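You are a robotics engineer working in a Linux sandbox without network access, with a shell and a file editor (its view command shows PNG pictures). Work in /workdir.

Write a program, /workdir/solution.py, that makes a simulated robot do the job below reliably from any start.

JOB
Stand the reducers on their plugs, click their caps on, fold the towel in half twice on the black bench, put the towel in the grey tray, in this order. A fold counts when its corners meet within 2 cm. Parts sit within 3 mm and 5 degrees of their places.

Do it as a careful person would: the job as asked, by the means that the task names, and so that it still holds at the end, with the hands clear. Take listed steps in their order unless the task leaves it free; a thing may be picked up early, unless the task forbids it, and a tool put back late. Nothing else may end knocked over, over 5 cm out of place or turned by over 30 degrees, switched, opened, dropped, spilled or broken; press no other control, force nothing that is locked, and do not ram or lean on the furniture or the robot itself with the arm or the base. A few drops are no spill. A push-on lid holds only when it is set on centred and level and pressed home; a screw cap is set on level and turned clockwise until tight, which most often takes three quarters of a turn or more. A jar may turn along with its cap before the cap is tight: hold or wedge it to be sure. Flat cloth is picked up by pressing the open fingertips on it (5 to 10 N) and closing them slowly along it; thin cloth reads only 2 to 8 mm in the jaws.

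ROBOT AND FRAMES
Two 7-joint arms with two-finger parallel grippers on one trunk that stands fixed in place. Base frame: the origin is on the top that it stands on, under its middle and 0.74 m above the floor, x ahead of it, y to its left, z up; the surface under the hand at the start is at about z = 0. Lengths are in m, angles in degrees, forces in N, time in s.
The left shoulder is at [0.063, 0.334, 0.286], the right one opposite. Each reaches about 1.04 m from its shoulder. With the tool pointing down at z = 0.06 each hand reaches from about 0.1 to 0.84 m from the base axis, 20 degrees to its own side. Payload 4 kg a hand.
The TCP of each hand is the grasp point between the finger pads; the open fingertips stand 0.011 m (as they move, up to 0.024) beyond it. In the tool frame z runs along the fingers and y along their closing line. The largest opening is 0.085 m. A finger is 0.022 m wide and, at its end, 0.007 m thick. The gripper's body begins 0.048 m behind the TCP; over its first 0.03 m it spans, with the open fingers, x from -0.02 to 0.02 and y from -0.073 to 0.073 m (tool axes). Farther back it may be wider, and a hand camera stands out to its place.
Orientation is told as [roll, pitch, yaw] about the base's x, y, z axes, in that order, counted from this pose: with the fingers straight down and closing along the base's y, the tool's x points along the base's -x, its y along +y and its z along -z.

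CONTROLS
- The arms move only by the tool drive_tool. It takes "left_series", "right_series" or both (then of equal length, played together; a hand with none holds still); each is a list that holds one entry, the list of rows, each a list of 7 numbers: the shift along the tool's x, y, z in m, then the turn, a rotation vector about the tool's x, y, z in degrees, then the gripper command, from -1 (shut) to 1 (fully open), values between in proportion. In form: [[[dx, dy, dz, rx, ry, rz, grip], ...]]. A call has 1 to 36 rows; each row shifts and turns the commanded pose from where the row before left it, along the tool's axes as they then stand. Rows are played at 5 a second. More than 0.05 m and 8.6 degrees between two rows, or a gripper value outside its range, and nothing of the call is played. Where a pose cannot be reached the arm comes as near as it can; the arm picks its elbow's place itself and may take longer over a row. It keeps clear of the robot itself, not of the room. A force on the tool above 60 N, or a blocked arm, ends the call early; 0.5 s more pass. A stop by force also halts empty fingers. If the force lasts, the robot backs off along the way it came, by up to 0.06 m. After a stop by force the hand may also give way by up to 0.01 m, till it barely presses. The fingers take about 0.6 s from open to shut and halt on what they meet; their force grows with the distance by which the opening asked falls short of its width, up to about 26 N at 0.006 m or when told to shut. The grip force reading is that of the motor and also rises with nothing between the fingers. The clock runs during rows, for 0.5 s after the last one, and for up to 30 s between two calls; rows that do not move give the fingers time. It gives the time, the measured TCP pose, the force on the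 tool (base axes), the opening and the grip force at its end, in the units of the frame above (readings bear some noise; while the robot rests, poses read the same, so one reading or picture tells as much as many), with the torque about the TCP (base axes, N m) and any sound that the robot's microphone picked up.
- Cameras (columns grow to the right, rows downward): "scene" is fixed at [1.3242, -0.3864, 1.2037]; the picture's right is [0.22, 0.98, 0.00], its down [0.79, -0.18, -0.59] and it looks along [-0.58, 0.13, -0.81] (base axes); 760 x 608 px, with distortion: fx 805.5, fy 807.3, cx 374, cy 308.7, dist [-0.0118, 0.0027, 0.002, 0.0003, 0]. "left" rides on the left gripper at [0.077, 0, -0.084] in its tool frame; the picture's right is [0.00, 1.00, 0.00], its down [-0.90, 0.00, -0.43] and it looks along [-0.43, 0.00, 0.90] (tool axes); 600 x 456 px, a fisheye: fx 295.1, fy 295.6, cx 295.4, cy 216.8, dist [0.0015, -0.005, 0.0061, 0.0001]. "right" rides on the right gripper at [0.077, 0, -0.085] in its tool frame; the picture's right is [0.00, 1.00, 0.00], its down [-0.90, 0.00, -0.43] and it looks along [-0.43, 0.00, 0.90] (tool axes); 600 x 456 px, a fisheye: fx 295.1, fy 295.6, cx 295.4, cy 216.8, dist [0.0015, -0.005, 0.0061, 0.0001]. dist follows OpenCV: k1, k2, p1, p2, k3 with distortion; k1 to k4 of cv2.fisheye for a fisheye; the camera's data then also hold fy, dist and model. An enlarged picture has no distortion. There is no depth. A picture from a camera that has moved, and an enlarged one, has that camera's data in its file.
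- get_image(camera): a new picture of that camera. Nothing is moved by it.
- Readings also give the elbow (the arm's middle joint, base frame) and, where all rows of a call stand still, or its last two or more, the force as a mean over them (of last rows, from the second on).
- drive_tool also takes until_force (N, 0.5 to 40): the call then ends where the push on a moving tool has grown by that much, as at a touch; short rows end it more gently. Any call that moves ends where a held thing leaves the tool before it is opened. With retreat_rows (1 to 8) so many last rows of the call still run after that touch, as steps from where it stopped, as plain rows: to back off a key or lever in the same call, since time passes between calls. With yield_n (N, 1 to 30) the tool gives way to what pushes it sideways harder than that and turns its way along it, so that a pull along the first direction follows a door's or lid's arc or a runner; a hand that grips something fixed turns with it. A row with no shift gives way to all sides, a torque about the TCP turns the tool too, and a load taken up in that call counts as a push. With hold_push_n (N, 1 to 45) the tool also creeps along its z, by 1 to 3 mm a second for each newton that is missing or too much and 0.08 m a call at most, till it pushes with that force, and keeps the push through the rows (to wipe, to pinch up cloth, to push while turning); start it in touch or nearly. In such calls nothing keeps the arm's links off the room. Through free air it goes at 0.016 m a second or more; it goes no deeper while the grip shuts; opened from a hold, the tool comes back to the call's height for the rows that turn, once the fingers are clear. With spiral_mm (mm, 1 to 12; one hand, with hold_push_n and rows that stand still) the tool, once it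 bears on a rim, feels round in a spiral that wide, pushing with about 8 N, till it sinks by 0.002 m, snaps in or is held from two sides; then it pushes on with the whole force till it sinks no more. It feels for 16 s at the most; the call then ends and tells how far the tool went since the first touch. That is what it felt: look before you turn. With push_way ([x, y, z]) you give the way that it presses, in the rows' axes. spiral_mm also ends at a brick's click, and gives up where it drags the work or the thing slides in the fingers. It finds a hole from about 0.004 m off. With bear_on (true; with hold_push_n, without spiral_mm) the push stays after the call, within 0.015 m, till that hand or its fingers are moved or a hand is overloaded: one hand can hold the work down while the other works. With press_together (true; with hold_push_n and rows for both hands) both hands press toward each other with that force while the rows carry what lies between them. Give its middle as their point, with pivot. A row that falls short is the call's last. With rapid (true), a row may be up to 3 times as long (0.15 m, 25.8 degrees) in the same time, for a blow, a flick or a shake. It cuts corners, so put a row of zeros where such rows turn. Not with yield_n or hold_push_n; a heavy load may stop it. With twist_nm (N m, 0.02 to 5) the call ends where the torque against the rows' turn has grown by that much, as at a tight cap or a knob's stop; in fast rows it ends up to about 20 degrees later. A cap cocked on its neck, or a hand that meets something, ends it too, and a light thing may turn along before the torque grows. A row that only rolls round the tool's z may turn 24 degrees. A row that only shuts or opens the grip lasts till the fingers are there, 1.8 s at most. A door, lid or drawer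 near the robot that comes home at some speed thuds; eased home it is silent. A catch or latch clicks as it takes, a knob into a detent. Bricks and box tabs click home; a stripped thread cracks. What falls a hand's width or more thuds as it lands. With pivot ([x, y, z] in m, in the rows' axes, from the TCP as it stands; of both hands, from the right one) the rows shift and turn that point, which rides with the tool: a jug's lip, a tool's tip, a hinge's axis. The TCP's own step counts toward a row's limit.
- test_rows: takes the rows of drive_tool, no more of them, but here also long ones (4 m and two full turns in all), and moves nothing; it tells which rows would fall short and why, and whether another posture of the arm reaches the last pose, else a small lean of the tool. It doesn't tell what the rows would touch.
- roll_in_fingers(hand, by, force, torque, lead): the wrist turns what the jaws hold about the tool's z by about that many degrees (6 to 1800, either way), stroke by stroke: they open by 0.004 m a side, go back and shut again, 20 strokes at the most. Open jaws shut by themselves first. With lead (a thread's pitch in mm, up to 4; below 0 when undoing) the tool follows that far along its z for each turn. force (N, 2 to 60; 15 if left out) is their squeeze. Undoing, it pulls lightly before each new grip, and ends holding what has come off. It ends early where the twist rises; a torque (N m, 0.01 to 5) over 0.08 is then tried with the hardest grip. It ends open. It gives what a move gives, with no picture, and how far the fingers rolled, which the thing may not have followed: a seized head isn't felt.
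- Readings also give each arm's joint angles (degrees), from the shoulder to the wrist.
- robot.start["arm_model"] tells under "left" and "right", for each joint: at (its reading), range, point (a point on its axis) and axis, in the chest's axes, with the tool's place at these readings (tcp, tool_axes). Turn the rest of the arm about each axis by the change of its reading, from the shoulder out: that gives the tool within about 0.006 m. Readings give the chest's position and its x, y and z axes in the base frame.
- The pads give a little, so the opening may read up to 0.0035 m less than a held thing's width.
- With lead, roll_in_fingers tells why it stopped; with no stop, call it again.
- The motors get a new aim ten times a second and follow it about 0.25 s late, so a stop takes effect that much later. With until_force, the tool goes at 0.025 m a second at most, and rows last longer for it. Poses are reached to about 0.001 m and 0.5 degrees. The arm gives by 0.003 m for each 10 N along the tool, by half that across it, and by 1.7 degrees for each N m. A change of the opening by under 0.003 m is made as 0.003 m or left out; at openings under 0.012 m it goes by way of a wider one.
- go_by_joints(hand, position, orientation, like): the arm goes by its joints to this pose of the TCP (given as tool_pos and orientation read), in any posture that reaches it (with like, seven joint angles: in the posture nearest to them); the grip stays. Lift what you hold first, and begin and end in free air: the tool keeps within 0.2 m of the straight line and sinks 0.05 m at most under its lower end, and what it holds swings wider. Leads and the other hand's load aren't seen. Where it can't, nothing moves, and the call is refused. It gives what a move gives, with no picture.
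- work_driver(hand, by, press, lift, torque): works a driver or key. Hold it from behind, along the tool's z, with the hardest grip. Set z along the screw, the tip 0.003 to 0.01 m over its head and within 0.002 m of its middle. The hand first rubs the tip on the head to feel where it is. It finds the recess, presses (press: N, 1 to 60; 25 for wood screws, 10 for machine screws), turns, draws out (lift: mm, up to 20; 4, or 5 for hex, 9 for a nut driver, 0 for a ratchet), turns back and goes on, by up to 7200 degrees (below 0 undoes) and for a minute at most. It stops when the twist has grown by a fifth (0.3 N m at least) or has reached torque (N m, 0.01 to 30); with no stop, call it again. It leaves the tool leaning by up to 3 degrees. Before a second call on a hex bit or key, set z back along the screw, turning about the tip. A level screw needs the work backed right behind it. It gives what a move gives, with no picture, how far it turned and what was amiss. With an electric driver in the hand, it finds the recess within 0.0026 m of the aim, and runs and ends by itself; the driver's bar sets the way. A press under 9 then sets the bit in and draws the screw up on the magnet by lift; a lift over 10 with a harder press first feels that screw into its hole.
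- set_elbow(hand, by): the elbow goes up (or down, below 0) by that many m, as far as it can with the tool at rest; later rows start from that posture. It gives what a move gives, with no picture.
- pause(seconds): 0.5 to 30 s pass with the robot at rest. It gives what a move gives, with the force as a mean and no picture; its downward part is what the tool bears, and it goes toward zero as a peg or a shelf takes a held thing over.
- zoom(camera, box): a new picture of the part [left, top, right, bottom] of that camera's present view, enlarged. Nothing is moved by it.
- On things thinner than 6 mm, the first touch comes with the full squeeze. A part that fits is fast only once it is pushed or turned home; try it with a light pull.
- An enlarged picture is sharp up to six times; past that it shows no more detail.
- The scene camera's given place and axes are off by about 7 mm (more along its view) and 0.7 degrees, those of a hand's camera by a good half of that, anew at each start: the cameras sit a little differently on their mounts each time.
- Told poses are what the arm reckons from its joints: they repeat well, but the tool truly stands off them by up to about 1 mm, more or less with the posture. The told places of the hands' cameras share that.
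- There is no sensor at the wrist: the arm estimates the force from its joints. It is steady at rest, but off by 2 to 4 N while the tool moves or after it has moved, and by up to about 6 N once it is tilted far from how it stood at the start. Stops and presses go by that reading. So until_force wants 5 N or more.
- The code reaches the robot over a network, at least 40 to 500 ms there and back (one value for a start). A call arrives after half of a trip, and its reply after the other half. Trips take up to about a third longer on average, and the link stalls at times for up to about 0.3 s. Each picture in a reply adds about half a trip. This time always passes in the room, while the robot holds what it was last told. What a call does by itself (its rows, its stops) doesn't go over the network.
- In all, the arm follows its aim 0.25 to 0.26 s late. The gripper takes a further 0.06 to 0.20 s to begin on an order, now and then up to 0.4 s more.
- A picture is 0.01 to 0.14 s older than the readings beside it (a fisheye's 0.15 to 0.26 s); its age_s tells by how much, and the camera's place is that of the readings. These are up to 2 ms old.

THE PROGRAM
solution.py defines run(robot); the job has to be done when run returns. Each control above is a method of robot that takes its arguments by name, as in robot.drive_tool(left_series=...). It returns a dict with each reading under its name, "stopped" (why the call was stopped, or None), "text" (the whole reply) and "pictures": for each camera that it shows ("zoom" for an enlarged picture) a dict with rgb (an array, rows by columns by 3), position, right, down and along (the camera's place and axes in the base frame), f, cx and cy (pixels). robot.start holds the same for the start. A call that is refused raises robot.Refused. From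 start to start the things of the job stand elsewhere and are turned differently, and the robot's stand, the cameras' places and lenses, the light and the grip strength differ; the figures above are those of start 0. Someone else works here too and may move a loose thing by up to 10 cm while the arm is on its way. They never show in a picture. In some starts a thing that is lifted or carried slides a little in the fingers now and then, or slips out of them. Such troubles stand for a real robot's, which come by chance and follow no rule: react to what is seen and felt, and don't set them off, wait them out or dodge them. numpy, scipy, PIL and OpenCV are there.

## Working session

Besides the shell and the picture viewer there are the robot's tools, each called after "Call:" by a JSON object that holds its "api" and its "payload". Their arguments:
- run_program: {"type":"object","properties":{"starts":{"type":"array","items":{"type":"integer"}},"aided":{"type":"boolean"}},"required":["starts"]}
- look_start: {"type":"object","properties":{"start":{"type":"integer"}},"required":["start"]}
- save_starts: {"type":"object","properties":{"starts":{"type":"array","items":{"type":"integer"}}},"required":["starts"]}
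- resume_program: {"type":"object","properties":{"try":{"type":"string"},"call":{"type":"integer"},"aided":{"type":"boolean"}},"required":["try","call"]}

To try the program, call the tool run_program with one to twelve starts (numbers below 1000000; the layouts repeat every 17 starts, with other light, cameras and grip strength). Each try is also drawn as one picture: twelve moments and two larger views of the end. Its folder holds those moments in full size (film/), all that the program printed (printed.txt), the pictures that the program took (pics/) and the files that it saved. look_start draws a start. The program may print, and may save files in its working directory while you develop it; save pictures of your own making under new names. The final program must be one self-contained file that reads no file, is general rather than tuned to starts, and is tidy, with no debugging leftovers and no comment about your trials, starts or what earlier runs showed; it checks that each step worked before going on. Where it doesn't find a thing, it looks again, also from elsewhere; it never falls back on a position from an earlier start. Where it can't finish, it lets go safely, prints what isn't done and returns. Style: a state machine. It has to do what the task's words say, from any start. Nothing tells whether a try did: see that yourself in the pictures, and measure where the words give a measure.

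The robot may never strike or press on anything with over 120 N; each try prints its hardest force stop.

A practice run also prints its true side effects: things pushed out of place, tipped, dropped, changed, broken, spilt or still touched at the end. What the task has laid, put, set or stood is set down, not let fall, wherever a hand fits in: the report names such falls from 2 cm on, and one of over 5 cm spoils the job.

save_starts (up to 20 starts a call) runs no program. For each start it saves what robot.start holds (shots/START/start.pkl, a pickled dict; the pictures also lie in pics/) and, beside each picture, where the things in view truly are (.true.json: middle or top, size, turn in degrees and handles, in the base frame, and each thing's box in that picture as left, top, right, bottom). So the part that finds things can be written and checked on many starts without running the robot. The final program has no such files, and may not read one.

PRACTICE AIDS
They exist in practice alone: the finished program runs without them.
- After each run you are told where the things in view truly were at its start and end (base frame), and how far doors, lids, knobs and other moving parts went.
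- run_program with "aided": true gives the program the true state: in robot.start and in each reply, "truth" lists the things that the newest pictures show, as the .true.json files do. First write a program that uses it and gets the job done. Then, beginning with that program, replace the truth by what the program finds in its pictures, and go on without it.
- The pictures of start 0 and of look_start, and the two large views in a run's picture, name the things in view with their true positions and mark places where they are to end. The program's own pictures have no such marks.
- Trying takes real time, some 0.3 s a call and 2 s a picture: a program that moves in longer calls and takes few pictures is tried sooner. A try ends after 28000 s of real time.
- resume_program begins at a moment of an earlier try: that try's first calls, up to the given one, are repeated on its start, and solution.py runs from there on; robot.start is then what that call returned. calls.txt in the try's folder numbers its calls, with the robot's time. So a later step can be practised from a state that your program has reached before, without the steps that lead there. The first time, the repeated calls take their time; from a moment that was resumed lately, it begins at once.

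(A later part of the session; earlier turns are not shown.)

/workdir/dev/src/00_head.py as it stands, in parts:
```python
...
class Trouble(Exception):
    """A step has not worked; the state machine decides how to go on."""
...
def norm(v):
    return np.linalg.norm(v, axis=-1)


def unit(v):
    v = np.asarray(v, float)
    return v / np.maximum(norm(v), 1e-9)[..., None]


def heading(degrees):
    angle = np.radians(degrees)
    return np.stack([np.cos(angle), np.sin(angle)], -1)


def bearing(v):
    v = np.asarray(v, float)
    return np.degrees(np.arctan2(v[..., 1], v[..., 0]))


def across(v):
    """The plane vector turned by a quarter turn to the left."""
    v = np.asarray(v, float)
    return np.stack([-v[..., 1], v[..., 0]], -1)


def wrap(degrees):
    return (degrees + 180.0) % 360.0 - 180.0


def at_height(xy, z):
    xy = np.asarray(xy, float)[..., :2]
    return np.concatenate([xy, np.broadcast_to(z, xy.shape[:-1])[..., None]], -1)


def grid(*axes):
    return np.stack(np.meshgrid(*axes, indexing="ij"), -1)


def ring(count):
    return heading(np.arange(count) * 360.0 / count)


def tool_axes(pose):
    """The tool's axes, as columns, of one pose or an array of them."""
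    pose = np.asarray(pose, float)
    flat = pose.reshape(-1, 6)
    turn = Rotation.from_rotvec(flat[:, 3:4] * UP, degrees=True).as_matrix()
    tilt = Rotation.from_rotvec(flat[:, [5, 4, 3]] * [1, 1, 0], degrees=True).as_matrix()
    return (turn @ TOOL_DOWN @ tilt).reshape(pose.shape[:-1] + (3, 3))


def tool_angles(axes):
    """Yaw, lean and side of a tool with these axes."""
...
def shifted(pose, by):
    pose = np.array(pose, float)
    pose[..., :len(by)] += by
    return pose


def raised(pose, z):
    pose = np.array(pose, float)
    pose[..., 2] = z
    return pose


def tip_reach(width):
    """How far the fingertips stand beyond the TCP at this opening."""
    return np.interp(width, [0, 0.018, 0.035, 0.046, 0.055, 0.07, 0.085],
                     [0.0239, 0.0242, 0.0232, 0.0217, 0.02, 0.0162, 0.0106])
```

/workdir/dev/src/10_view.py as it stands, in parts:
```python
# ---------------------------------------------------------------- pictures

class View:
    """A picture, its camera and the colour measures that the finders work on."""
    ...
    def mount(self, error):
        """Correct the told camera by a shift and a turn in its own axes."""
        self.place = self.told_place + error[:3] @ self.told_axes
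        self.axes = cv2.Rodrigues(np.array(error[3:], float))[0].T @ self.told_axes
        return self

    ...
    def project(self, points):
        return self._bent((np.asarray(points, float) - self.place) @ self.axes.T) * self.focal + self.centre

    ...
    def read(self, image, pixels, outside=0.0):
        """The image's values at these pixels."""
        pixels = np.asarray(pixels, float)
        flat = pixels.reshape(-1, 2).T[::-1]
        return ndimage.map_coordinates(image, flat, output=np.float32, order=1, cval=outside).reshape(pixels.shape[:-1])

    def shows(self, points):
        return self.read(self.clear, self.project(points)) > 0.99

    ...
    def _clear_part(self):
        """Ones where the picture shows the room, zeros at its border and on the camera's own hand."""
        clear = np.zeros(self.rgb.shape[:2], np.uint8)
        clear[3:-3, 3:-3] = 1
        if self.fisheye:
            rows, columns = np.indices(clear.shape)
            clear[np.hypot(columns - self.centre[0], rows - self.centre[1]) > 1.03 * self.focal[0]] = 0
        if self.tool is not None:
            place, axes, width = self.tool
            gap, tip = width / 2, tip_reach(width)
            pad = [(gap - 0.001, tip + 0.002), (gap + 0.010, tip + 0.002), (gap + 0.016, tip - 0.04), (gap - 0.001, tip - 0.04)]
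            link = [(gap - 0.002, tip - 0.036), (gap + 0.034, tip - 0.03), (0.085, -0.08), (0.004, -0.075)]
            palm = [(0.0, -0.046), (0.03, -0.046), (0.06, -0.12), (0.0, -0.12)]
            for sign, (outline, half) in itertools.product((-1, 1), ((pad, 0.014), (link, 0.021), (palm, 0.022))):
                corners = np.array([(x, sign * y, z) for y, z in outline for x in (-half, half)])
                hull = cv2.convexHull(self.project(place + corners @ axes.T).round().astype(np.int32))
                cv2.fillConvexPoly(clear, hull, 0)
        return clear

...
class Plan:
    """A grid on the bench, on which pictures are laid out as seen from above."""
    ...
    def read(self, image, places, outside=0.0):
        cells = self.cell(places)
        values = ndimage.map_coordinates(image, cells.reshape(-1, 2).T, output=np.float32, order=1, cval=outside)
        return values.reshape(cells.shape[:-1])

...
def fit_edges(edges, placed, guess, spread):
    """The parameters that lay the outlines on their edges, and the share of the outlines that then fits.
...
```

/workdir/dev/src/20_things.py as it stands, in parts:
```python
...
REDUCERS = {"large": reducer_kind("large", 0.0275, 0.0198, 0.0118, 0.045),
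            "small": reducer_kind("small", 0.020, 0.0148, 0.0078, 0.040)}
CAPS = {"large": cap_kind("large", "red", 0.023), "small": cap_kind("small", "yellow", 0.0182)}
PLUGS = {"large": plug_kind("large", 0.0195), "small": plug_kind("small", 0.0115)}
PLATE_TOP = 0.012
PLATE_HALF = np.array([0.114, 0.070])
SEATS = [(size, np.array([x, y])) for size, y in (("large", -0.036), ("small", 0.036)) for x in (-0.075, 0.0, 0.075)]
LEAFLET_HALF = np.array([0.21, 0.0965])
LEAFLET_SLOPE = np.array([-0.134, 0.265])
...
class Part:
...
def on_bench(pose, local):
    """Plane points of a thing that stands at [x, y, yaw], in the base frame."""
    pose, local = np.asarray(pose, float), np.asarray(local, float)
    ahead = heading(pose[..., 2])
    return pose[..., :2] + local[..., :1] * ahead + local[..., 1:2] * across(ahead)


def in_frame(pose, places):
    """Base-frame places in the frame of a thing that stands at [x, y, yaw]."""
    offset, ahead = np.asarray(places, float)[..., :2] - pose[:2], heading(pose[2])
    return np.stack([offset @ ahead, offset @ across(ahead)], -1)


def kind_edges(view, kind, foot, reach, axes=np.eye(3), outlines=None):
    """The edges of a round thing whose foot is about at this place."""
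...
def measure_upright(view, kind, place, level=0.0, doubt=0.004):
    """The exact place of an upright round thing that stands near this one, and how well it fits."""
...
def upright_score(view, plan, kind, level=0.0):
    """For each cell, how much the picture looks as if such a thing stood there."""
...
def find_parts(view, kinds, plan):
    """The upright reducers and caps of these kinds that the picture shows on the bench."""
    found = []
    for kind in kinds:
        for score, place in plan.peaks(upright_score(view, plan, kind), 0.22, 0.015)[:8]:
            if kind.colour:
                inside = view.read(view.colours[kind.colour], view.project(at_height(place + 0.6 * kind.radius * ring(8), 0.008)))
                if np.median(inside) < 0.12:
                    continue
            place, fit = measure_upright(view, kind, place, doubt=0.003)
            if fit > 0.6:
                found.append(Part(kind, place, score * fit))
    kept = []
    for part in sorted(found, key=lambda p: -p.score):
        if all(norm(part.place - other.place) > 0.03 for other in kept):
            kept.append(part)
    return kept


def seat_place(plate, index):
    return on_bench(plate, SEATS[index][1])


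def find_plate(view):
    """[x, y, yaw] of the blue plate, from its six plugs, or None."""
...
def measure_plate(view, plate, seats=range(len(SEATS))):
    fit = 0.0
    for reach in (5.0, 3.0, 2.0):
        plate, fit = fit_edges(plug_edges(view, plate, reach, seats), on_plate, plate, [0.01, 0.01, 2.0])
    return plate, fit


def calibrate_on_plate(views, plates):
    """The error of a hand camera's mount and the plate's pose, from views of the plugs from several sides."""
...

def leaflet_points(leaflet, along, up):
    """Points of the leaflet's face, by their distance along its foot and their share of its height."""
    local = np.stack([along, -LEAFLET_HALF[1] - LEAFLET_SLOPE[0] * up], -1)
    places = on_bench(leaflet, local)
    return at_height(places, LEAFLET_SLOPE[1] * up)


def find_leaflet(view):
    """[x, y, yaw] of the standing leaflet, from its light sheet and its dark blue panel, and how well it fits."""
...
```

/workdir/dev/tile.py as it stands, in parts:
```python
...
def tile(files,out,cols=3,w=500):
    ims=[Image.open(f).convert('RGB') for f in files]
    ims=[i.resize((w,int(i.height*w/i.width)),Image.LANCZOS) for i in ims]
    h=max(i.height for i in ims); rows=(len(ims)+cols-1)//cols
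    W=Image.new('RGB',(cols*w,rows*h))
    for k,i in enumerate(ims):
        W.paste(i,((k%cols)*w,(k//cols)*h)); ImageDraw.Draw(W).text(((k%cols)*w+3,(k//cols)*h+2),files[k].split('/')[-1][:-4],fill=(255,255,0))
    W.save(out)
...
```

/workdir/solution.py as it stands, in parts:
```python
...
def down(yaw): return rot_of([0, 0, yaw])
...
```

View /workdir/view/t.png

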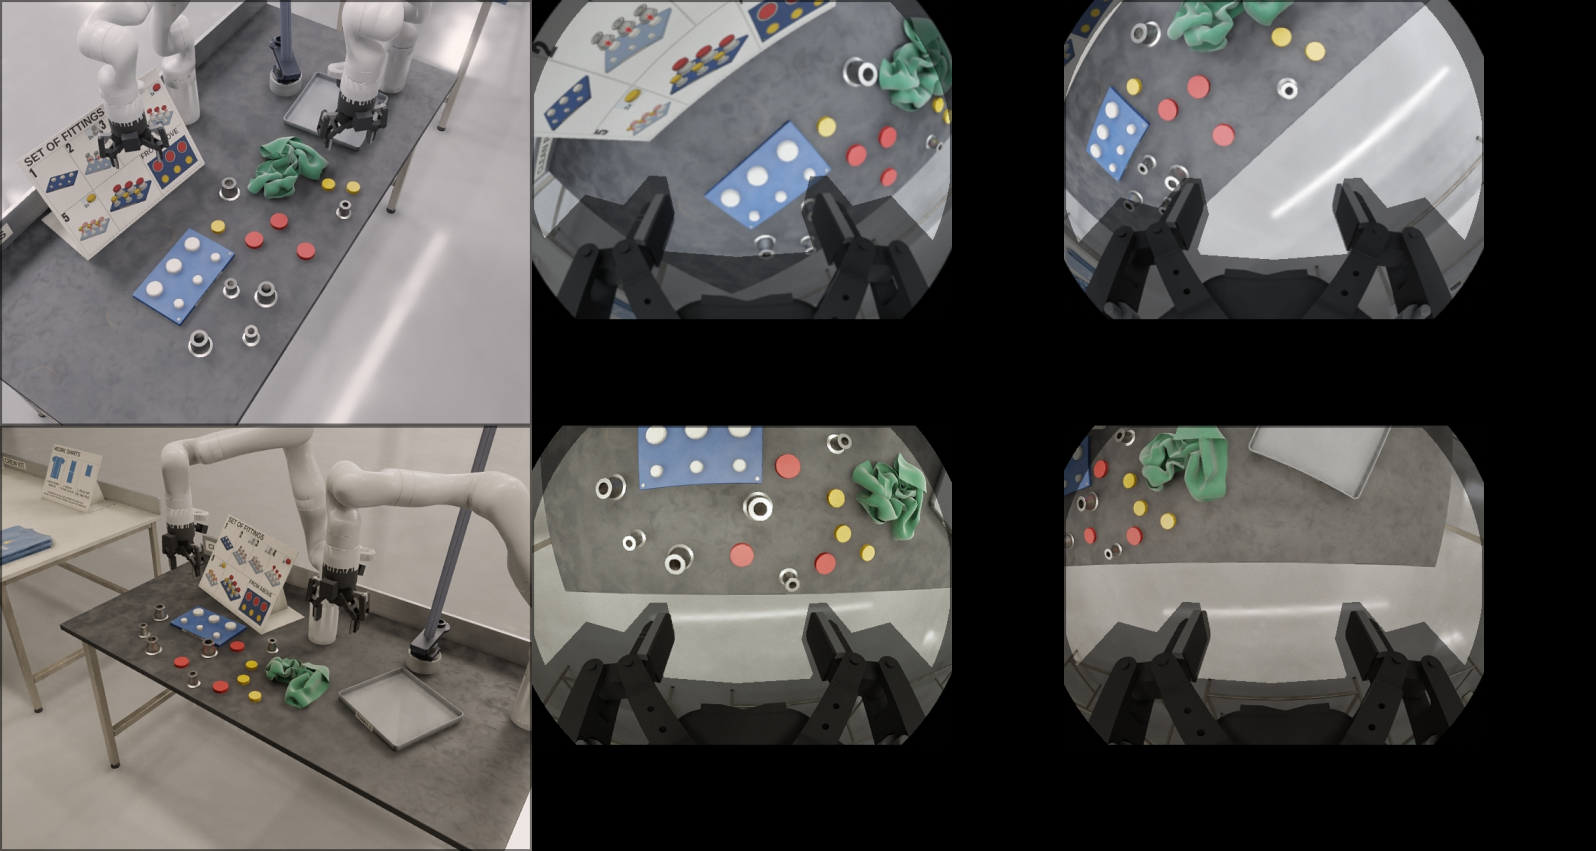

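```bash
cd /workdir/dev/src; python3 - <<'EOF'
s=open('10_view.py').read()
s=s.replace("""            pad = [(gap - 0.001, tip + 0.002), (gap + 0.010, tip + 0.002), (gap + 0.016, tip - 0.04), (gap - 0.001, tip - 0.04)]
            link = [(gap - 0.002, tip - 0.036), (gap + 0.034, tip - 0.03), (0.085, -0.08), (0.004, -0.075)]
            palm = [(0.0, -0.046), (0.03, -0.046), (0.06, -0.12), (0.0, -0.12)]
            for sign, (outline, half) in itertools.product((-1, 1), ((pad, 0.014), (link, 0.021), (palm, 0.022))):""",
"""            pad = [(gap - 0.002, tip + 0.003), (gap + 0.010, tip + 0.003), (gap + 0.016, tip - 0.04), (gap - 0.002, tip - 0.04)]
            link = [(gap - 0.001, tip - 0.042), (gap + 0.03, tip - 0.036), (gap / 2 + 0.055, -0.08), (gap / 2, -0.075)]
            palm = [(0.0, -0.06), (0.03, -0.06), (0.06, -0.12), (0.0, -0.12)]
            for sign, (outline, half) in itertools.product((-1, 1), ((pad, 0.014), (link, 0.02), (palm, 0.022))):""")
open('10_view.py','w').write(s)
s=open('20_things.py').read()
s=s.replace("            if fit > 0.6:\n","            if score * fit > 0.4:\n").replace("upright_score(view, plan, kind), 0.22, 0.015)","upright_score(view, plan, kind), 0.4, 0.015)")
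s=s.replace('''def leaflet_points(''','''def calibrate_on_parts(view, seen, known):
    """The error of a camera's mount, from where its picture shows things whose places are known."""
    def middles(parts):
        return np.array([at_height(p.place, 0.7 * p.kind.height) for p in parts])

    offsets = [k.place - s.place for s in seen for k in known if s.kind == k.kind and norm(k.place - s.place) < 0.07]
    if len(offsets) < 3:
        return None
    shift = max(offsets, key=lambda o: sum(norm(o - other) < 0.012 for other in offsets))
    pairs = [(s, k) for s in seen for k in known if s.kind == k.kind and norm(k.place - s.place - shift) < 0.02]
    if len(pairs) < 3:
        return None
    pixels = view.project(middles([s for s, _ in pairs]))
    points = middles([k for _, k in pairs])
    spread = np.array([0.004] * 3 + [0.008] * 3) * (1 if view.fisheye else 2)
    steps = least_squares(lambda s: np.r_[(view.mount(s * spread).project(points) - pixels).ravel(), 0.5 * s],
                          np.zeros(6), loss="soft_l1", f_scale=0.7).x
    return steps * spread


def measure_held(view, kind, foot):
    """Where the foot of a held part is, by how much the part has swung about the closing line, and the fit."""
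    axes = view.tool[1]

    def swung(angle):
        return Rotation.from_rotvec(axes[:, 1] * angle, degrees=True).as_matrix()

    def placed(values, points):
        return foot + kind.height * UP + values[:3] + (points - kind.height * UP) @ swung(values[3]).T

    values, fit = np.zeros(4), 0.0
    for reach in (9.0, 5.0, 3.0, 2.0):
        edges = kind_edges(view, kind, placed(values, np.zeros(3)), reach, swung(values[3]))
        values, fit = fit_edges(edges, placed, values, [0.004, 0.004, 0.001 if kind.colour else 0.004, 0.3 if kind.colour else 4.0])
    return placed(values, np.zeros(3)), values[3], fit


def leaflet_points(''')
open('20_things.py','w').write(s)
EOF
cat > 30_body.py <<'EOF'
# ---------------------------------------------------------------- the robot

class Body:
    """The robot's arms, grippers and cameras."""

    def __init__(self, robot):
        self.robot = robot
        self.reading = robot.start
        self.opening = {hand: OPEN for hand in HANDS}
        self.mounts = {camera: np.zeros(6) for camera in ("scene",) + HANDS}
        self.shoulder, self.wrist_sense = {}, {}
        for hand in HANDS:
            model = robot.start["arm_model"][hand]
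            points = np.array(model["point"])
            self.shoulder[hand] = points[1] + robot.start["chest position"]
            self.wrist_sense[hand] = np.sign(np.dot(model["axis"][6], np.array(model["tool_axes"])[2]))
            self.upper_arm, self.forearm = norm(points[3] - points[1]), norm(points[5] - points[3])
            self.hand_length = norm(points[5] - model["tcp"])

    def place(self, hand):
        return np.array(self.reading[f"{hand}_tool_pos"], float)

    def axes(self, hand):
        return Rotation.from_euler("xyz", self.reading[f"{hand}_orientation"], degrees=True).as_matrix() @ TOOL_DOWN

    def width(self, hand):
        return self.reading[f"{hand}_width"]

    def force(self, hand):
        return np.array(self.reading[f"{hand}_force"], float)

    def pose(self, hand):
        """The measured pose; its yaw counts whole turns as the last joint does."""
        pose = np.r_[self.place(hand), tool_angles(self.axes(hand))]
        wound = self.middle_yaw(hand, pose) - self.wrist_sense[hand] * self.reading[f"{hand}_joint angles"][6]
        pose[3] = wound + wrap(pose[3] - wound)
        return pose

    def middle_yaw(self, hand, place):
        """The yaw at which the last joint is in the middle of its range."""
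        return bearing(np.asarray(place)[..., :2] - self.shoulder[hand][:2]) + 180.0

    def arm(self, hand, poses):
        """Wrist and elbow for these poses, and the room in metres that is left to the arm's limits."""
        along = tool_axes(poses)[..., 2]
        wrist = poses[..., :3] - self.hand_length * along
        span = wrist - self.shoulder[hand]
        length = np.clip(norm(span), 0.15, self.upper_arm + self.forearm - 1e-4)
        ahead = (length ** 2 + self.upper_arm ** 2 - self.forearm ** 2) / (2 * length)
        aside = unit(UP - unit(span) * unit(span)[..., 2:])
        elbow = self.shoulder[hand] + unit(span) * ahead[..., None] + aside * np.sqrt(self.upper_arm ** 2 - ahead ** 2)[..., None]
        bend = np.degrees(np.arccos(np.clip(np.sum(unit(wrist - elbow) * along, -1), -1, 1)))
        wound = np.abs(poses[..., 3] - self.middle_yaw(hand, poses))
        limits = [self.upper_arm + self.forearm - 0.012 - norm(span), norm(span) - 0.255, norm(span[..., :2]) - 0.15,
                  (112 - bend) * 0.003, (bend - 12) * 0.003, (150 - wound) * 0.002]
        return wrist, elbow, np.min(limits, 0)

    def view(self, camera, picture=None):
        """A new picture of that camera, or one that was taken with the present readings."""
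        picture = picture or self.robot.get_image(camera=camera)["pictures"][camera]
        tool = (self.place(camera), self.axes(camera), self.width(camera)) if camera in HANDS else None
        return View(picture, camera, tool).mount(self.mounts[camera])

    def rows(self, tracks, openings):
        rows = []
        for before, after, opening in zip(tracks[:-1], tracks[1:], openings):
            axes = tool_axes(before)
            turn = Rotation.from_matrix(axes.T @ tool_axes(after)).as_rotvec(degrees=True)
            grip = np.clip(2 * opening / OPEN - 1, -1, 1)
            rows.append([float(v) for v in (*((after[:3] - before[:3]) @ axes), *turn, grip)])
        return rows

    def move(self, paths, speed=0.2, openings=None, rest=1, least=1, **options):
        """Drive each hand through its poses, leg by leg and together, then stand still for some rows.

        Openings are reached gradually over the first leg. Returns why the call was stopped, if it was.
        """
        paths = {hand: np.atleast_2d(np.array(path, float)) for hand, path in paths.items()}
        tracks = {hand: [self.pose(hand)] for hand in paths}
        grips = {hand: [] for hand in paths}
        for leg in range(len(next(iter(paths.values())))):
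            steps = {hand: paths[hand][leg] - tracks[hand][-1] for hand in paths}
            count = max(max(norm(step[:3]) / (0.2 * speed), norm(step[3:]) / 8.0) for step in steps.values())
            count = max(int(np.ceil(count - 1e-6)), least)
            for hand, step in steps.items():
                wanted = (openings or {}).get(hand, self.opening[hand])
                tracks[hand] += list(tracks[hand][-1] + np.outer(np.arange(1, count + 1) / count, step))
                grips[hand] += list(np.linspace(self.opening[hand], wanted, count + 1)[1:])
                self.opening[hand] = wanted
        rows = {hand: self.rows(track + track[-1:] * rest, grips[hand] + grips[hand][-1:] * rest) for hand, track in tracks.items()}
        return self.play(rows, **options)

    def play(self, rows, **options):
        for first in range(0, len(next(iter(rows.values()))), 36):
            self.reading = self.robot.drive_tool(**{f"{hand}_series": [part[first:first + 36]] for hand, part in rows.items()}, **options)
            if self.reading["stopped"]:
                break
        return self.reading["stopped"]

    def stay(self, hands, rows=1, **options):
        return self.move({hand: self.pose(hand) for hand in hands}, rest=rows - 1, **options)

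    def grip(self, openings, rows=1, **options):
        """Bring the fingers to these openings over so many rows, with the hands at rest."""
        return self.move({hand: self.pose(hand) for hand in openings}, openings=openings, least=rows, **options)

    def settle(self, hand, pose):
        """Go to a pose close by, and take out what the arm falls short of it."""
        for _ in range(3):
            miss = pose - self.pose(hand)
            if norm(miss[:2]) < 0.0004 and abs(miss[2]) < 0.001 and norm(miss[3:]) < 0.5:
                break
            self.move({hand: pose}, speed=0.08)

    def lift(self, hand, by, speed=0.12):
        return self.move({hand: shifted(self.pose(hand), [0, 0, by])}, speed=speed)

    def lower(self, hand, z, force, speed=0.02):
        """Go straight down to this height; True if the hand met something on the way."""
        return bool(self.move({hand: raised(self.pose(hand), z)}, speed=speed, until_force=force))

    def elbow_up(self, hand):
        short = self.arm(hand, self.pose(hand))[1][2] - self.reading[f"{hand}_elbow"][2]
        if short > 0.025:
            self.reading = self.robot.set_elbow(hand=hand, by=float(short))


def hand_balls(width):
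    """Balls [x, y, z, radius], in the tool's frame, that cover a hand at this opening."""
    gap, tip = width / 2, tip_reach(width)
    finger = [(-0.007, gap + 0.004, tip - 0.005, 0.005), (0.007, gap + 0.004, tip - 0.005, 0.005),
              (-0.005, gap + 0.007, tip - 0.022, 0.009), (0.005, gap + 0.007, tip - 0.022, 0.009),
              (0.0, gap + 0.016, tip - 0.046, 0.017), (0.0, gap / 2 + 0.034, -0.068, 0.021)]
    trunk = [(0.0, 0.0, z, 0.046) for z in (-0.1, -0.15, -0.2, -0.25, -0.31)]
    fittings = [(0.086, 0.0, -0.097, 0.026), (0.056, 0.0, -0.115, 0.02), (0.055, 0.0, -0.19, 0.045), (-0.045, 0.0, -0.105, 0.03)]
    return np.array(finger + [(x, -y, z, r) for x, y, z, r in finger] + trunk + fittings)


class Room:
    """What the hands have to keep clear of, and the choice of poses and ways among it."""

    def __init__(self, body):
        self.body = body
        self.leaflet = None
        self.posts = np.zeros((0, 4))

    def balls(self, hand, poses, width):
        """Middles and radii of balls over the hand, then over the arm, and the room to the arm's limits."""
        local = hand_balls(width)
        middles = poses[..., None, :3] + np.einsum("...ij,kj->...ki", tool_axes(poses), local[:, :3])
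        wrist, elbow, room = self.body.arm(hand, poses)
        shares = np.linspace(0.2, 1.0, 5)[:, None]
        shoulder = self.body.shoulder[hand]
        limbs = [wrist[..., None, :] + shares * (elbow - wrist)[..., None, :], shoulder + shares * (elbow - shoulder)[..., None, :]]
        return np.concatenate([middles] + limbs, -2), np.r_[local[:, 3], np.full(10, 0.05)], room

    def gaps(self, hand, poses, width, posts=None, other=None):
        """For each pose, the least gap between the arm and things, and the room to the arm's limits.

        Posts are upright cylinders [x, y, radius, top]; other is the pose of the other hand.
        """
        poses = np.asarray(poses, float)
        middles, radii, room = self.balls(hand, poses, width)
        own = [(*self.body.shoulder[h][:2], 0.06, 0.36) for h in HANDS] + [(0.0, 0.0, 0.06, 0.16), (-0.01, 0.0, 0.035, 1.0)]
        posts = np.concatenate([self.posts if posts is None else np.reshape(posts, (-1, 4)), own])
        near = middles[..., :-10, None, :]
        beside = np.maximum(norm(near[..., :2] - posts[:, :2]) - posts[:, 2], 0.0)
        gap = (np.hypot(beside, np.maximum(near[..., 2] - posts[:, 3], 0.0)).min(-1) - radii[:-10]).min(-1)
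        gap = np.minimum(gap, (middles[..., 4:, 2] - radii[4:])[..., radii[4:] > 0.015].min(-1))
        if self.leaflet is not None:
            gap = np.minimum(gap, (self._to_leaflet(middles) - radii).min(-1) - 0.008)
        fellow = HANDS[1 - HANDS.index(hand)]
        others, other_radii, _ = self.balls(fellow, self.body.pose(fellow) if other is None else np.asarray(other), self.body.opening[fellow])
        apart = norm(middles[..., :, None, :] - others[..., None, :, :]) - radii[:, None] - other_radii
        return np.minimum(gap, apart.min((-1, -2)) - 0.01), room

    def _to_leaflet(self, points):
        local = in_frame(self.leaflet, points)
        depth, height = local[..., 1] + LEAFLET_HALF[1], points[..., 2]
        slope = unit(LEAFLET_SLOPE)
        front = height * -slope[0] - depth * slope[1]
        over = -depth * slope[0] + height * slope[1] - norm(LEAFLET_SLOPE)
        section = np.where((front > 0) & (over > 0), np.hypot(front, over),
                           np.max([front, height - LEAFLET_SLOPE[1], depth - 2 * LEAFLET_HALF[1]], 0))
        return np.hypot(np.maximum(section, 0.0), np.maximum(np.abs(local[..., 0]) - LEAFLET_HALF[0], 0.0))

    def strain(self, hand, poses, width, posts=None, other=None, rise=0.06):
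        """How awkward it is to work at each pose and to rise from it; 100 and more where it can't be done."""
        poses = np.asarray(poses, float)
        gap, room = np.minimum(self.gaps(hand, poses, width, posts, other),
                               self.gaps(hand, shifted(poses, [0, 0, rise]), width, posts, other))
        wound = np.abs(poses[..., 3] - self.body.middle_yaw(hand, poses))
        return (600 * np.maximum(0.014 - gap, 0) + 30 * np.maximum(0.04 - gap, 0) + 60 * np.maximum(0.025 - room, 0)
                + (wound / 110) ** 2 + 100 * (gap < 0.001) + (room < 0) * (100 - 1000 * room))

    def way(self, hand, goal, height, width):
        """Poses that lead from where the hand is to the goal: up, across and down."""
        start = self.body.pose(hand)
        aside = across(unit(goal[:2] - start[:2]))
        best = None
        for extra, bow in sorted(itertools.product((0.0, 0.05, 0.12, 0.24), (0.0, -0.08, 0.08, -0.18, 0.18)), key=lambda c: c[0] + abs(c[1])):
            first, last = (raised(pose, max(pose[2], height + extra)) for pose in (start, goal))
            path = [first, shifted((first + last) / 2, bow * aside), last, goal]
            legs = np.concatenate([np.linspace(a, b, 8) for a, b in zip(path[:2], path[1:3])])
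            gap, room = self.gaps(hand, legs, width)
            slack = min(gap.min() - min(0.02, gap[0], gap[-1]), room.min() - min(0.0, room[0]))
            if best is None or slack > best[0]:
                best = slack, path
            if slack > -0.001:
                break
        return [pose for before, pose in zip([start] + best[1], best[1]) if norm(pose - before) > 0.002] or [goal]

    def travel(self, hand, goal, height, opening=None, speed=0.24):
        """Take the hand to the goal, crossing at this height at least."""
        body = self.body
        opening = body.opening[hand] if opening is None else opening
        for _ in range(3):
            path = self.way(hand, goal, height, max(opening, body.width(hand)))
            stopped = body.move({hand: path}, speed=speed, openings={hand: opening}, rest=2)
            miss = body.pose(hand) - goal
            if norm(miss[:3]) < 0.006 and norm(miss[3:]) < 3.0:
                return
            if stopped and "left the tool" in stopped:
                raise Trouble("the load has left the fingers")
            body.elbow_up(hand)
        raise Trouble(f"the {hand} hand doesn't get to its place")


EOF
cat > 40_fit.py <<'EOF'
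# ---------------------------------------------------------------- reducers and caps

CARRY_HEIGHT = 0.122
FINGER_PLAY = 0.024


class Fitter:
    """Finds the reducers and caps and fits them on the plate."""

    def __init__(self, body, room):
        self.body, self.room = body, room
        self.hand = "right"
        self.plate = None
        self.loose = []
        self.stood, self.capped = set(), set()
        self.held = None

    def posts(self, but=None, seat=None):
        """The things on the bench as upright cylinders, without one loose part or one seat."""
        posts = []
        for part in self.loose:
            if part is not but:
                posts += [(*part.place, part.kind.radius, 0.012), (*part.place, max(part.kind.grip_width / 2, 0.8 * part.kind.radius), part.kind.height)]
        for index, (size, _) in enumerate(SEATS):
            top = PLATE_TOP + (REDUCERS[size].height + 0.003 if index in self.stood else PLUGS[size].height)
            if index != seat:
                posts.append((*seat_place(self.plate, index), CAPS[size].radius, top))
        rim = grid(np.linspace(-0.104, 0.104, 15), [-0.06, 0.06]).reshape(-1, 2).tolist() + grid([-0.104, 0.104], np.linspace(-0.045, 0.045, 7)).reshape(-1, 2).tolist()
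        return np.array(posts + [(*place, 0.011, PLATE_TOP) for place in on_bench(self.plate, rim)])

    def off_plate(self, place):
        return np.any(np.abs(in_frame(self.plate, place)) > PLATE_HALF + 0.008)

    def note(self, view, middle, half=0.3):
        """Bring the list of loose parts up to date with a picture."""
        def plain(place):
            """Whether a part that stood here could not be missed in the picture."""
            around = at_height(place + 0.03 * ring(8), 0.0)
            return (norm(place - view.place[:2]) < 0.8 * view.place[2] and np.all(np.abs(place - middle[:2]) < half - 0.04)
                    and view.shows(around).all() and view.shows(around + 0.045 * UP).all())

        seen = find_parts(view, [*REDUCERS.values(), *CAPS.values()], Plan.around(middle, half, 0.0015))
        seen = [p for p in seen if self.off_plate(p.place) and self.room.off_leaflet(p.place)]
        kept = [old for old in self.loose if not plain(old.place) and all(norm(old.place - p.place) > 0.03 for p in seen)]
        self.loose = seen + kept
        self.room.posts = self.posts()
        return seen

    def look_pose(self, target, height, turn=0.0):
        """An easy pose, about this much turned from the wrist's middle, whose camera looks at the target."""
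        hand = self.hand
        yaws = self.body.middle_yaw(hand, target) + turn + np.arange(-45.0, 46.0, 15.0)
        options = grid(yaws, np.arange(-30.0, 41.0, 10.0), [0.0, 0.04, 0.08]).reshape(-1, 3)
        poses = np.c_[np.tile(at_height(target, height), (len(options), 1)), options[:, :2], np.zeros(len(options))]
        poses[:, :2] -= heading(options[:, 0] + 180) * (0.1 * height - 0.03) + unit(target[:2] - self.body.shoulder[hand][:2]) * options[:, 2:]
        strain = self.room.strain(hand, poses, OPEN, rise=0.0) + np.abs(options[:, 1]) / 10 + 20 * options[:, 2] + np.abs(options[:, 0] - yaws[3]) / 20
        return poses[strain.argmin()]

    def look(self, target, height, turn=0.0):
        self.room.travel(self.hand, self.look_pose(target, height, turn), height, OPEN)
        return self.body.view(self.hand)

    def calibrate(self):
        """Measure the plate from several sides, which also tells how the hand's camera is mounted."""
        views, plates = [], []
        for height, turn in ((0.26, 0), (0.13, -85), (0.11, 0), (0.13, 85)):
            view = self.look(self.plate[:2], height, turn)
            plate = find_plate(view)
            plate, fit = measure_plate(view, self.plate if plate is None else plate)
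            if fit > 0.6:
                self.plate = plate
                views.append(view)
                plates.append(plate)
        if len(views) < 3:
            raise Trouble("the plate isn't seen from enough sides")
        self.body.mounts[self.hand], self.plate, miss = calibrate_on_plate(views, plates)
        if miss > 0.8:
            raise Trouble("the views of the plate don't agree")
        return views

    def level_of(self, kind):
        """The height at which the foot of such a part comes to rest on its seat."""
        return PLATE_TOP + (REDUCERS[kind.size].height - 0.010 if kind.colour else 0.0)

    def grip_poses(self, kind, foot, lean):
        """Poses, one for each yaw, at which the fingers hold a part whose foot is here."""
        yaws = self.body.middle_yaw(self.hand, foot) + np.arange(-135.0, 136.0, 7.5)
        poses = np.c_[np.tile(foot, (len(yaws), 1)), yaws, np.full(len(yaws), lean), np.zeros(len(yaws))]
        along = tool_axes(poses)[..., 2]
        tilt = np.radians(abs(lean))
        tips = foot + UP * (kind.grip_height + (0.011 * np.sin(tilt) if kind.colour else 0.004 * np.sin(tilt)))
        pinched = tips[2] + 0.5 * (kind.height - kind.grip_height) * (1 if kind.colour else 1.6)
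        back = (pinched - tips[2]) / np.cos(tilt)
        poses[:, :3] = at_height(foot, pinched) - along * (tip_reach(kind.grip_width) - back)
        return poses

    def choose(self, part, seat):
        """The poses at which to take the part and to fit it; they share their lean."""
        kind, width = part.kind, part.kind.grip_width + FINGER_PLAY
        best = None
        for lean in (0, 6, -6, 12, -12, 18, -18, 24, -24, 30, -30, 36, 42, 48):
            if best and best[0] < abs(lean) / 3:
                break
            takes = self.grip_poses(kind, at_height(part.place, 0.0), lean)
            fits = self.grip_poses(kind, at_height(seat_place(self.plate, seat), self.level_of(kind)), lean)
            strain = (self.room.strain(self.hand, takes, width, self.posts(but=part), rise=0.09)[:, None]
                      + self.room.strain(self.hand, fits, width - 0.008, self.posts(but=part, seat=seat))
                      + np.abs(takes[:, None, 3] - fits[:, 3]) / 150 + abs(lean) / 3)
            take, fit = np.unravel_index(strain.argmin(), strain.shape)
            if best is None or strain.min() < best[0]:
                best = strain.min(), takes[take], fits[fit]
        return best

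    def pick(self, kind, seat):
        """Take a loose part of this kind; returns the pose at which it is to be fitted."""
        body, hand = self.body, self.hand
        options = [(*self.choose(part, seat), part) for part in self.loose if part.kind == kind]
        strain, take, fit, part = min(options, key=lambda o: o[0] + 3 * norm(o[3].place - self.plate[:2]))
        if strain >= 100:
            raise Trouble(f"there is no way to take a {kind.name}")
        above = raised(take, max(take[2] + 0.06, 0.09))
        self.room.travel(hand, above, CARRY_HEIGHT, kind.grip_width + FINGER_PLAY)
        for pose in (above, shifted(take, [0, 0, kind.height - kind.grip_height + 0.012])):
            body.settle(hand, pose)
            view = body.view(hand)
            if pose is above:
                self.note(view, part.place, 0.2)
            place, match = measure_upright(view, kind, part.place, doubt=0.006)
            print('   look', kind.name, np.round(place, 4), np.round((place - part.place) * 1e3, 1), round(match, 2), np.round(take, 3), round(strain, 1))
            if match < 0.55 or norm(place - part.place) > 0.012:
                self.loose = [p for p in self.loose if norm(p.place - part.place) > 0.005]
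                self.room.travel(hand, raised(take, 0.16), 0.16)
                self.note(body.view(hand), part.place)
                raise Trouble(f"the {kind.name} is no longer where it was")
            take = shifted(take, place - part.place)
            part = Part(kind, place)
        body.settle(hand, raised(take, body.place(hand)[2]))
        if body.lower(hand, take[2], 12.0, speed=0.025) and body.place(hand)[2] > take[2] + 0.003:
            body.lift(hand, 0.06)
            raise Trouble(f"the fingers met something beside the {kind.name}")
        body.settle(hand, take)
        body.grip({hand: kind.grip_width - 0.012}, rows=3, rest=2)
        self.loose = [p for p in self.loose if norm(p.place - part.place) > 0.02]
        self.room.posts = self.posts()
        self.held = kind, (at_height(part.place, 0.0) - body.place(hand)) @ body.axes(hand)
        if not self.holding():
            self.let_go()
            raise Trouble(f"the fingers missed the {kind.name}")
        return fit

    def holding(self):
        return self.held is not None and abs(self.body.width(self.hand) - self.held[0].grip_width + 0.001) < 0.005

    def let_go(self):
        kind, self.held = self.held[0], None
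        self.body.grip({self.hand: kind.grip_width + FINGER_PLAY - 0.008}, rows=2)
        self.body.lift(self.hand, 0.045)

    def foot(self):
        return self.body.place(self.hand) + self.body.axes(self.hand) @ self.held[1]

    def aim(self, seat, fit, gap):
        """Bring the held part over its seat, by a picture that shows both."""
        body, hand, kind = self.body, self.hand, self.held[0]
        view = body.view(hand)
        foot, swing, match = measure_held(view, kind, self.foot())
        print('   held', np.round((foot - self.foot()) @ body.axes(hand) * 1e3, 1), round(swing, 1), round(match, 2), body.width(hand))
        if not self.holding():
            raise Trouble(f"the {kind.name} has slipped out")
        if match > 0.5:
            self.held = kind, (foot - body.place(hand)) @ body.axes(hand)
        goal = seat_place(self.plate, seat)
        pose = fit.copy()
        pose[:3] = at_height(goal, self.level_of(kind) + gap) - tool_axes(pose) @ self.held[1]
        body.settle(hand, pose)

    def stand(self, seat, fit):
        body, hand, kind = self.body, self.hand, self.held[0]
        self.room.travel(hand, raised(fit, max(fit[2] + 0.035, 0.1)), CARRY_HEIGHT, speed=0.2)
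        self.aim(seat, fit, 0.016)
        seated = body.place(hand)[2] - self.foot()[2] + PLATE_TOP
        body.lower(hand, seated - 0.004, 9.0, speed=0.015)
        print('   stand', round((body.place(hand)[2] - seated) * 1e3, 1), np.round((self.foot()[:2] - seat_place(self.plate, seat)) * 1e3, 1), body.force(hand))
        self.let_go()
        self.stood.add(seat)
        self.room.posts = self.posts()

    def cap(self, seat, fit):
        body, hand, kind = self.body, self.hand, self.held[0]
        self.room.travel(hand, raised(fit, max(fit[2] + 0.035, 0.1)), CARRY_HEIGHT, speed=0.2)
        self.aim(seat, fit, 0.014)
        seated = body.place(hand)[2] - self.foot()[2] + self.level_of(kind)
        def say(what):
            print('   ', what, round((body.place(hand)[2] - seated) * 1e3, 1), np.round((self.foot()[:2] - seat_place(self.plate, seat)) * 1e3, 1), body.force(hand), body.width(hand), {k: v for k, v in body.reading.items() if not k.startswith(('left', 'right', 'chest', 'truth', 'pictures', 'text'))})
        body.lower(hand, seated - 0.004, 7.0, speed=0.015)
        say('touch')
        for f in (10, 20, 30):
            body.stay([hand], 5, hold_push_n=f, push_way=[float(v) for v in -body.axes(hand)[2]])
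            say(f)
        body.lift(hand, 0.011)
        say('unload')
        self.let_go()
        self.capped.add(seat)


EOF
python3 - <<'EOF'
s=open('30_body.py').read()
s=s.replace('''    def strain(self''','''    def off_leaflet(self, place):
        return self.leaflet is None or self._to_leaflet(at_height(place, 0.0)) > 0.01

    def strain(self''')
open('30_body.py','w').write(s)
EOF
cd /workdir; cat > dev/exp_fit.py <<'EOF'
def run(robot):
    import time
    t0 = time.time()
    body = Body(robot); room = Room(body); fitter = Fitter(body, room)
    first = {c: body.view(c, robot.start["pictures"][c]) for c in ("scene",) + HANDS}
    fitter.plate = find_plate(first["scene"])
    room.leaflet, _ = find_leaflet(first["scene"])
    park = np.array([0.36, 0.36, 0.33, 150, 0, 0])
    body.move({'left': park, 'right': raised(body.pose('right'), 0.34)}, speed=0.24)
    views = fitter.calibrate()
    print('mount', np.round(body.mounts['right'], 4), fitter.plate, time.time() - t0)
    lf, sc = find_leaflet(views[0]); print(room.leaflet, lf, sc)
    if sc > 3: room.leaflet = lf
    fitter.note(views[0], fitter.plate, 0.5)
    fitter.note(fitter.look(on_bench(fitter.plate, [-0.28, 0.12]), 0.26), fitter.plate, 0.6)
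    print(len(fitter.loose), [(p.kind.name, np.round(p.place, 3)) for p in fitter.loose])
    for kinds, step in ((REDUCERS, fitter.stand), (CAPS, fitter.cap)):
        for seat, (size, _) in enumerate(SEATS):
            for attempt in range(3):
                try:
                    fit = fitter.pick(kinds[size], seat)
                    step(seat, fit)
                    break
                except Trouble as e:
                    print('TROUBLE', e)
            print(body.reading['time'], round(time.time() - t0), body.reading['right_joint angles'])
    fitter.look(fitter.plate[:2], 0.15)
EOF
cat > dev/build.sh <<'EOF'
#!/bin/bash
cd /workdir; cat dev/src/[0-8]*.py "$@" > solution.py; python3 -c "import ast;ast.parse(open('solution.py').read())"
EOF
chmod +x dev/build.sh; dev/build.sh dev/exp_fit.py
```

```text
(no output)
```

Call:
{"api": "run_program", "payload": {"starts": [1]}}

```text
start 1: the program crashed; ended at 79 s after 52 calls; force stops 0; side effects: none; picture: runs/006_start1/film.png
truly, at the start (base frame, m): large reducer middle [0.919, -0.383, 0.023], turned 167.0 degrees; large reducer middle [0.763, -0.408, 0.023], turned -86.0 degrees; large reducer middle [0.711, -0.279, 0.023], turned 152.0 degrees; small reducer middle [0.845, -0.304, 0.02], turned -171.0 degrees; small reducer middle [0.821, -0.53, 0.02], turned 50.0 degrees; small reducer middle [0.766, -0.215, 0.02], turned -1.0 degrees; red dust cap middle [0.618, -0.243, 0.006], turned 142.0 degrees; red dust cap middle [0.638, -0.123, 0.006], turned -48.0 degrees; red dust cap middle [0.502, -0.314, 0.006], turned -46.0 degrees; yellow dust cap middle [0.463, -0.251, 0.006], turned -55.0 degrees; yellow dust cap middle [0.492, -0.057, 0.006], turned 88.0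 degrees; yellow dust cap middle [0.571, -0.158, 0.006], turned 57.0 degrees; towel middle [0.381, -0.154, 0.027], its own corners [[0.456, -0.217, 0.001], [0.369, -0.261, 0.001], [0.374, -0.218, 0.033], [0.412, -0.032, 0.001]], 22% lying open; black bench top [0.376, -0.26, 0.0], turned 135.0 degrees; towel tray top [0.229, 0.1, 0.004], turned 139.0 degrees; fittings leaflet middle [0.471, -0.613, 0.133], turned 149.0 degrees
truly, at the end (base frame, m): large reducer middle [0.919, -0.383, 0.023], turned 167.0 degrees; large reducer middle [0.629, -0.468, 0.035], turned -85.0 degrees; large reducer middle [0.576, -0.414, 0.035], turned 138.0 degrees; small reducer middle [0.845, -0.304, 0.02], turned -171.0 degrees; small reducer middle [0.821, -0.53, 0.02], turned 50.0 degrees; small reducer middle [0.766, -0.215, 0.02], turned -1.0 degrees; red dust cap middle [0.618, -0.243, 0.006], turned 142.0 degrees; red dust cap middle [0.638, -0.123, 0.006], turned -48.0 degrees; red dust cap middle [0.502, -0.314, 0.006], turned -46.0 degrees; yellow dust cap middle [0.463, -0.251, 0.006], turned -55.0 degrees; yellow dust cap middle [0.492, -0.057, 0.006], turned 88.0 degrees; yellow dust cap middle [0.571, -0.158, 0.006], turned 57.0 degrees; towel middle [0.381, -0.154, 0.027], its own corners [[0.456, -0.217, 0.001], [0.369, -0.261, 0.001], [0.374, -0.218, 0.033], [0.412, -0.032, 0.001]], 22% lying open; black bench top [0.376, -0.26, 0.0], turned 135.0 degrees; towel tray top [0.229, 0.1, 0.004], turned 139.0 degrees; fittings leaflet middle [0.471, -0.613, 0.133], turned 149.0 degrees
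mount [ 0.0002  0.0033 -0.0024 -0.0004  0.0035  0.0014] [  0.65370925  -0.44230855 314.8760665 ] 16.97221565246582
[  0.464  -0.604 150.   ] [  0.472       -0.612      148.66666667] 3.9706621170043945
10 [('red cap', array([ 0.637, -0.124])), ('red cap', array([ 0.617, -0.243])), ('red cap', array([ 0.501, -0.315])), ('large reducer', array([ 0.709, -0.279])), ('large reducer', array([ 0.762, -0.407])), ('yellow cap', array([ 0.491, -0.057])), ('yellow cap', array([ 0.57 , -0.159])), ('yellow cap', array([ 0.579, -0.876])), ('small reducer', array([ 0.766, -0.217])), ('small reducer', array([ 0.844, -0.305]))]
   look large reducer [ 0.7107 -0.2804] [ 1.4 -1.1] 0.87 [ 7.09000e-01 -2.79000e-01  5.20000e-02  1.92305e+02  0.00000e+00
  0.00000e+00] 0.3
   look large reducer [ 0.7109 -0.2799] [0.2 0.5] 0.91 [ 7.11000e-01 -2.80000e-01  5.20000e-02  1.92305e+02  0.00000e+00
  0.00000e+00] 0.3
   held [-0.5  1.1  0.2] -0.8 0.91 0.0395
   stand -0.2 [-0.   0.3] [-0.9  1.   3.1]
51.8 41 [2.2, 41.0, 19.4, 87.2, -15.7, 54.7, 20.4]
   look large reducer [ 0.7631 -0.4088] [ 0.6 -0.5] 0.84 [ 7.63000e-01 -4.08000e-01  5.20000e-02  1.58889e+02  0.00000e+00
  0.00000e+00] 2.5
   look large reducer [ 0.7633 -0.4087] [0.2 0.1] 0.91 [ 7.63000e-01 -4.09000e-01  5.20000e-02  1.58889e+02  0.00000e+00
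  0.00000e+00] 2.5
   held [-0.5  0.7  0.3] -0.5 0.82 0.0395
   stand -0.4 [ 1.1 -0.7] [-2.2  0.1  5.7]
79.4 60 [-2.3, 48.9, 22.6, 71.8, -18.7, 63.1, 5.6]
Traceback (most recent call last):
  File "solution.py", line 1034, in run
    fit = fitter.pick(kinds[size], seat)
  File "solution.py", line 926, in pick
    strain, take, fit, part = min(options, key=lambda o: o[0] + 3 * norm(o[3].place - self.plate[:2]))
                              ~~~^^^^^^^^^^^^^^^^^^^^^^^^^^^^^^^^^^^^^^^^^^^^^^^^^^^^^^^^^^^^^^^^^^^^^
ValueError: min() iterable argument is empty
```

```bash
cd /workdir/dev/src; python3 - <<'EOF'
import re
s=open('30_body.py').read()
s=s.replace('''    def off_leaflet(self, place):
        return self.leaflet is None or self._to_leaflet(at_height(place, 0.0)) > 0.01
''','''    def in_sight(self, view, place):
        """Whether the camera sees this place of the bench, and not the leaflet in front of it."""
        return self.leaflet is None or self._to_leaflet(np.linspace(at_height(place, 0.02), view.place, 80)).min() > 0.004
''')
open('30_body.py','w').write(s)
s=open('40_fit.py').read()
s=s.replace("self.room.off_leaflet(p.place)]","self.room.in_sight(view, p.place)]")
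s=s.replace('''        kept = [old''','''        if view.camera == "scene":
            seen = [p for p in seen if all(norm(old.place - p.place) > 0.03 for old in self.loose)]
        kept = [old''')
s=s.replace("return (norm(place - view.place[:2]) < 0.8 * view.place[2] and","return (view.fisheye and norm(place - view.place[:2]) < 0.8 * view.place[2] and")
s=s.replace("print('   look', kind.name, np.round(place, 4), np.round((place - part.place) * 1e3, 1), round(match, 2), np.round(take, 3), round(strain, 1))","dbg('look', kind.name, place, (place - part.place) * 1e3, match, take, strain)")
s=s.replace("print('   held', np.round((foot - self.foot()) @ body.axes(hand) * 1e3, 1), round(swing, 1), round(match, 2), body.width(hand))","dbg('held', (foot - self.foot()) @ body.axes(hand) * 1e3, (foot - body.place(hand)) @ body.axes(hand) * 1e3, swing, match, body.width(hand) * 1e3)")
s=s.replace("print('   stand', round((body.place(hand)[2] - seated) * 1e3, 1), np.round((self.foot()[:2] - seat_place(self.plate, seat)) * 1e3, 1), body.force(hand))","dbg('stand', (body.place(hand)[2] - seated) * 1e3, (self.foot()[:2] - seat_place(self.plate, seat)) * 1e3, body.force(hand))")
s=s.replace("print('   ', what,","dbg(what,")
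open('40_fit.py','w').write(s)
EOF
cat > 05_dbg.py <<'EOF'
def dbg(*args):
    def fmt(a):
        if isinstance(a, (list, tuple)): return '[' + ' '.join(fmt(b) for b in a) + ']'
        if isinstance(a, np.ndarray): return fmt(a.tolist()) if a.ndim else fmt(a.item())
        if isinstance(a, (float, np.floating)): return ('%.3f' if abs(a) < 1 else '%.1f') % a
        return str(a)
    with open('dbg.txt', 'a') as f: f.write(' '.join(fmt(a) for a in args) + '\n')


EOF
cd /workdir; python3 - <<'EOF'
s=open('dev/exp_fit.py').read()
s=s.replace("print(","dbg(")
s=s.replace("    dbg(len(fitter.loose)","""    kinds = [*REDUCERS.values(), *CAPS.values()]
    for c in ('scene', 'left'):
        m = calibrate_on_parts(first[c], find_parts(first[c], kinds, Plan(*BENCH_PART, 0.0015)), fitter.loose)
        dbg(c, m * 1e3 if m is not None else None)
        if m is not None: body.mounts[c] = m
    fitter.note(first['scene'].mount(body.mounts['scene']), fitter.plate, 0.6)
    dbg(len(fitter.loose)""")
open('dev/exp_fit.py','w').write(s)
EOF
dev/build.sh dev/exp_fit.py
```

```text
(no output)
```

Call:
{"api": "run_program", "payload": {"starts": [1]}}

```text
start 1: the program crashed; ended at 22 s after 9 calls; force stops 0; side effects: none; picture: runs/007_start1/film.png
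truly, at the start (base frame, m): large reducer middle [0.919, -0.383, 0.023], turned 167.0 degrees; large reducer middle [0.763, -0.408, 0.023], turned -86.0 degrees; large reducer middle [0.711, -0.279, 0.023], turned 152.0 degrees; small reducer middle [0.845, -0.304, 0.02], turned -171.0 degrees; small reducer middle [0.821, -0.53, 0.02], turned 50.0 degrees; small reducer middle [0.766, -0.215, 0.02], turned -1.0 degrees; red dust cap middle [0.618, -0.243, 0.006], turned 142.0 degrees; red dust cap middle [0.638, -0.123, 0.006], turned -48.0 degrees; red dust cap middle [0.502, -0.314, 0.006], turned -46.0 degrees; yellow dust cap middle [0.463, -0.251, 0.006], turned -55.0 degrees; yellow dust cap middle [0.492, -0.057, 0.006], turned 88.0 degrees; yellow dust cap middle [0.571, -0.158, 0.006], turned 57.0 degrees; towel middle [0.381, -0.154, 0.027], its own corners [[0.456, -0.217, 0.001], [0.369, -0.261, 0.001], [0.374, -0.218, 0.033], [0.412, -0.032, 0.001]], 22% lying open; black bench top [0.376, -0.26, 0.0], turned 135.0 degrees; towel tray top [0.229, 0.1, 0.004], turned 139.0 degrees; fittings leaflet middle [0.471, -0.613, 0.133], turned 149.0 degrees
truly, at the end (base frame, m): large reducer middle [0.919, -0.383, 0.023], turned 167.0 degrees; large reducer middle [0.763, -0.408, 0.023], turned -86.0 degrees; large reducer middle [0.711, -0.279, 0.023], turned 152.0 degrees; small reducer middle [0.845, -0.304, 0.02], turned -171.0 degrees; small reducer middle [0.821, -0.53, 0.02], turned 50.0 degrees; small reducer middle [0.766, -0.215, 0.02], turned -1.0 degrees; red dust cap middle [0.618, -0.243, 0.006], turned 142.0 degrees; red dust cap middle [0.638, -0.123, 0.006], turned -48.0 degrees; red dust cap middle [0.502, -0.314, 0.006], turned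 -46.0 degrees; yellow dust cap middle [0.463, -0.251, 0.006], turned -55.0 degrees; yellow dust cap middle [0.492, -0.057, 0.006], turned 88.0 degrees; yellow dust cap middle [0.571, -0.158, 0.006], turned 57.0 degrees; towel middle [0.381, -0.154, 0.027], its own corners [[0.456, -0.217, 0.001], [0.369, -0.261, 0.001], [0.374, -0.218, 0.033], [0.412, -0.032, 0.001]], 22% lying open; black bench top [0.376, -0.26, 0.0], turned 135.0 degrees; towel tray top [0.229, 0.1, 0.004], turned 139.0 degrees; fittings leaflet middle [0.471, -0.613, 0.133], turned 149.0 degrees
Traceback (most recent call last):
  File "solution.py", line 1035, in run
    views = fitter.calibrate()
  File "solution.py", line 895, in calibrate
    raise Trouble("the plate isn't seen from enough sides")
<run_path>.Trouble: the plate isn't seen from enough sides
```

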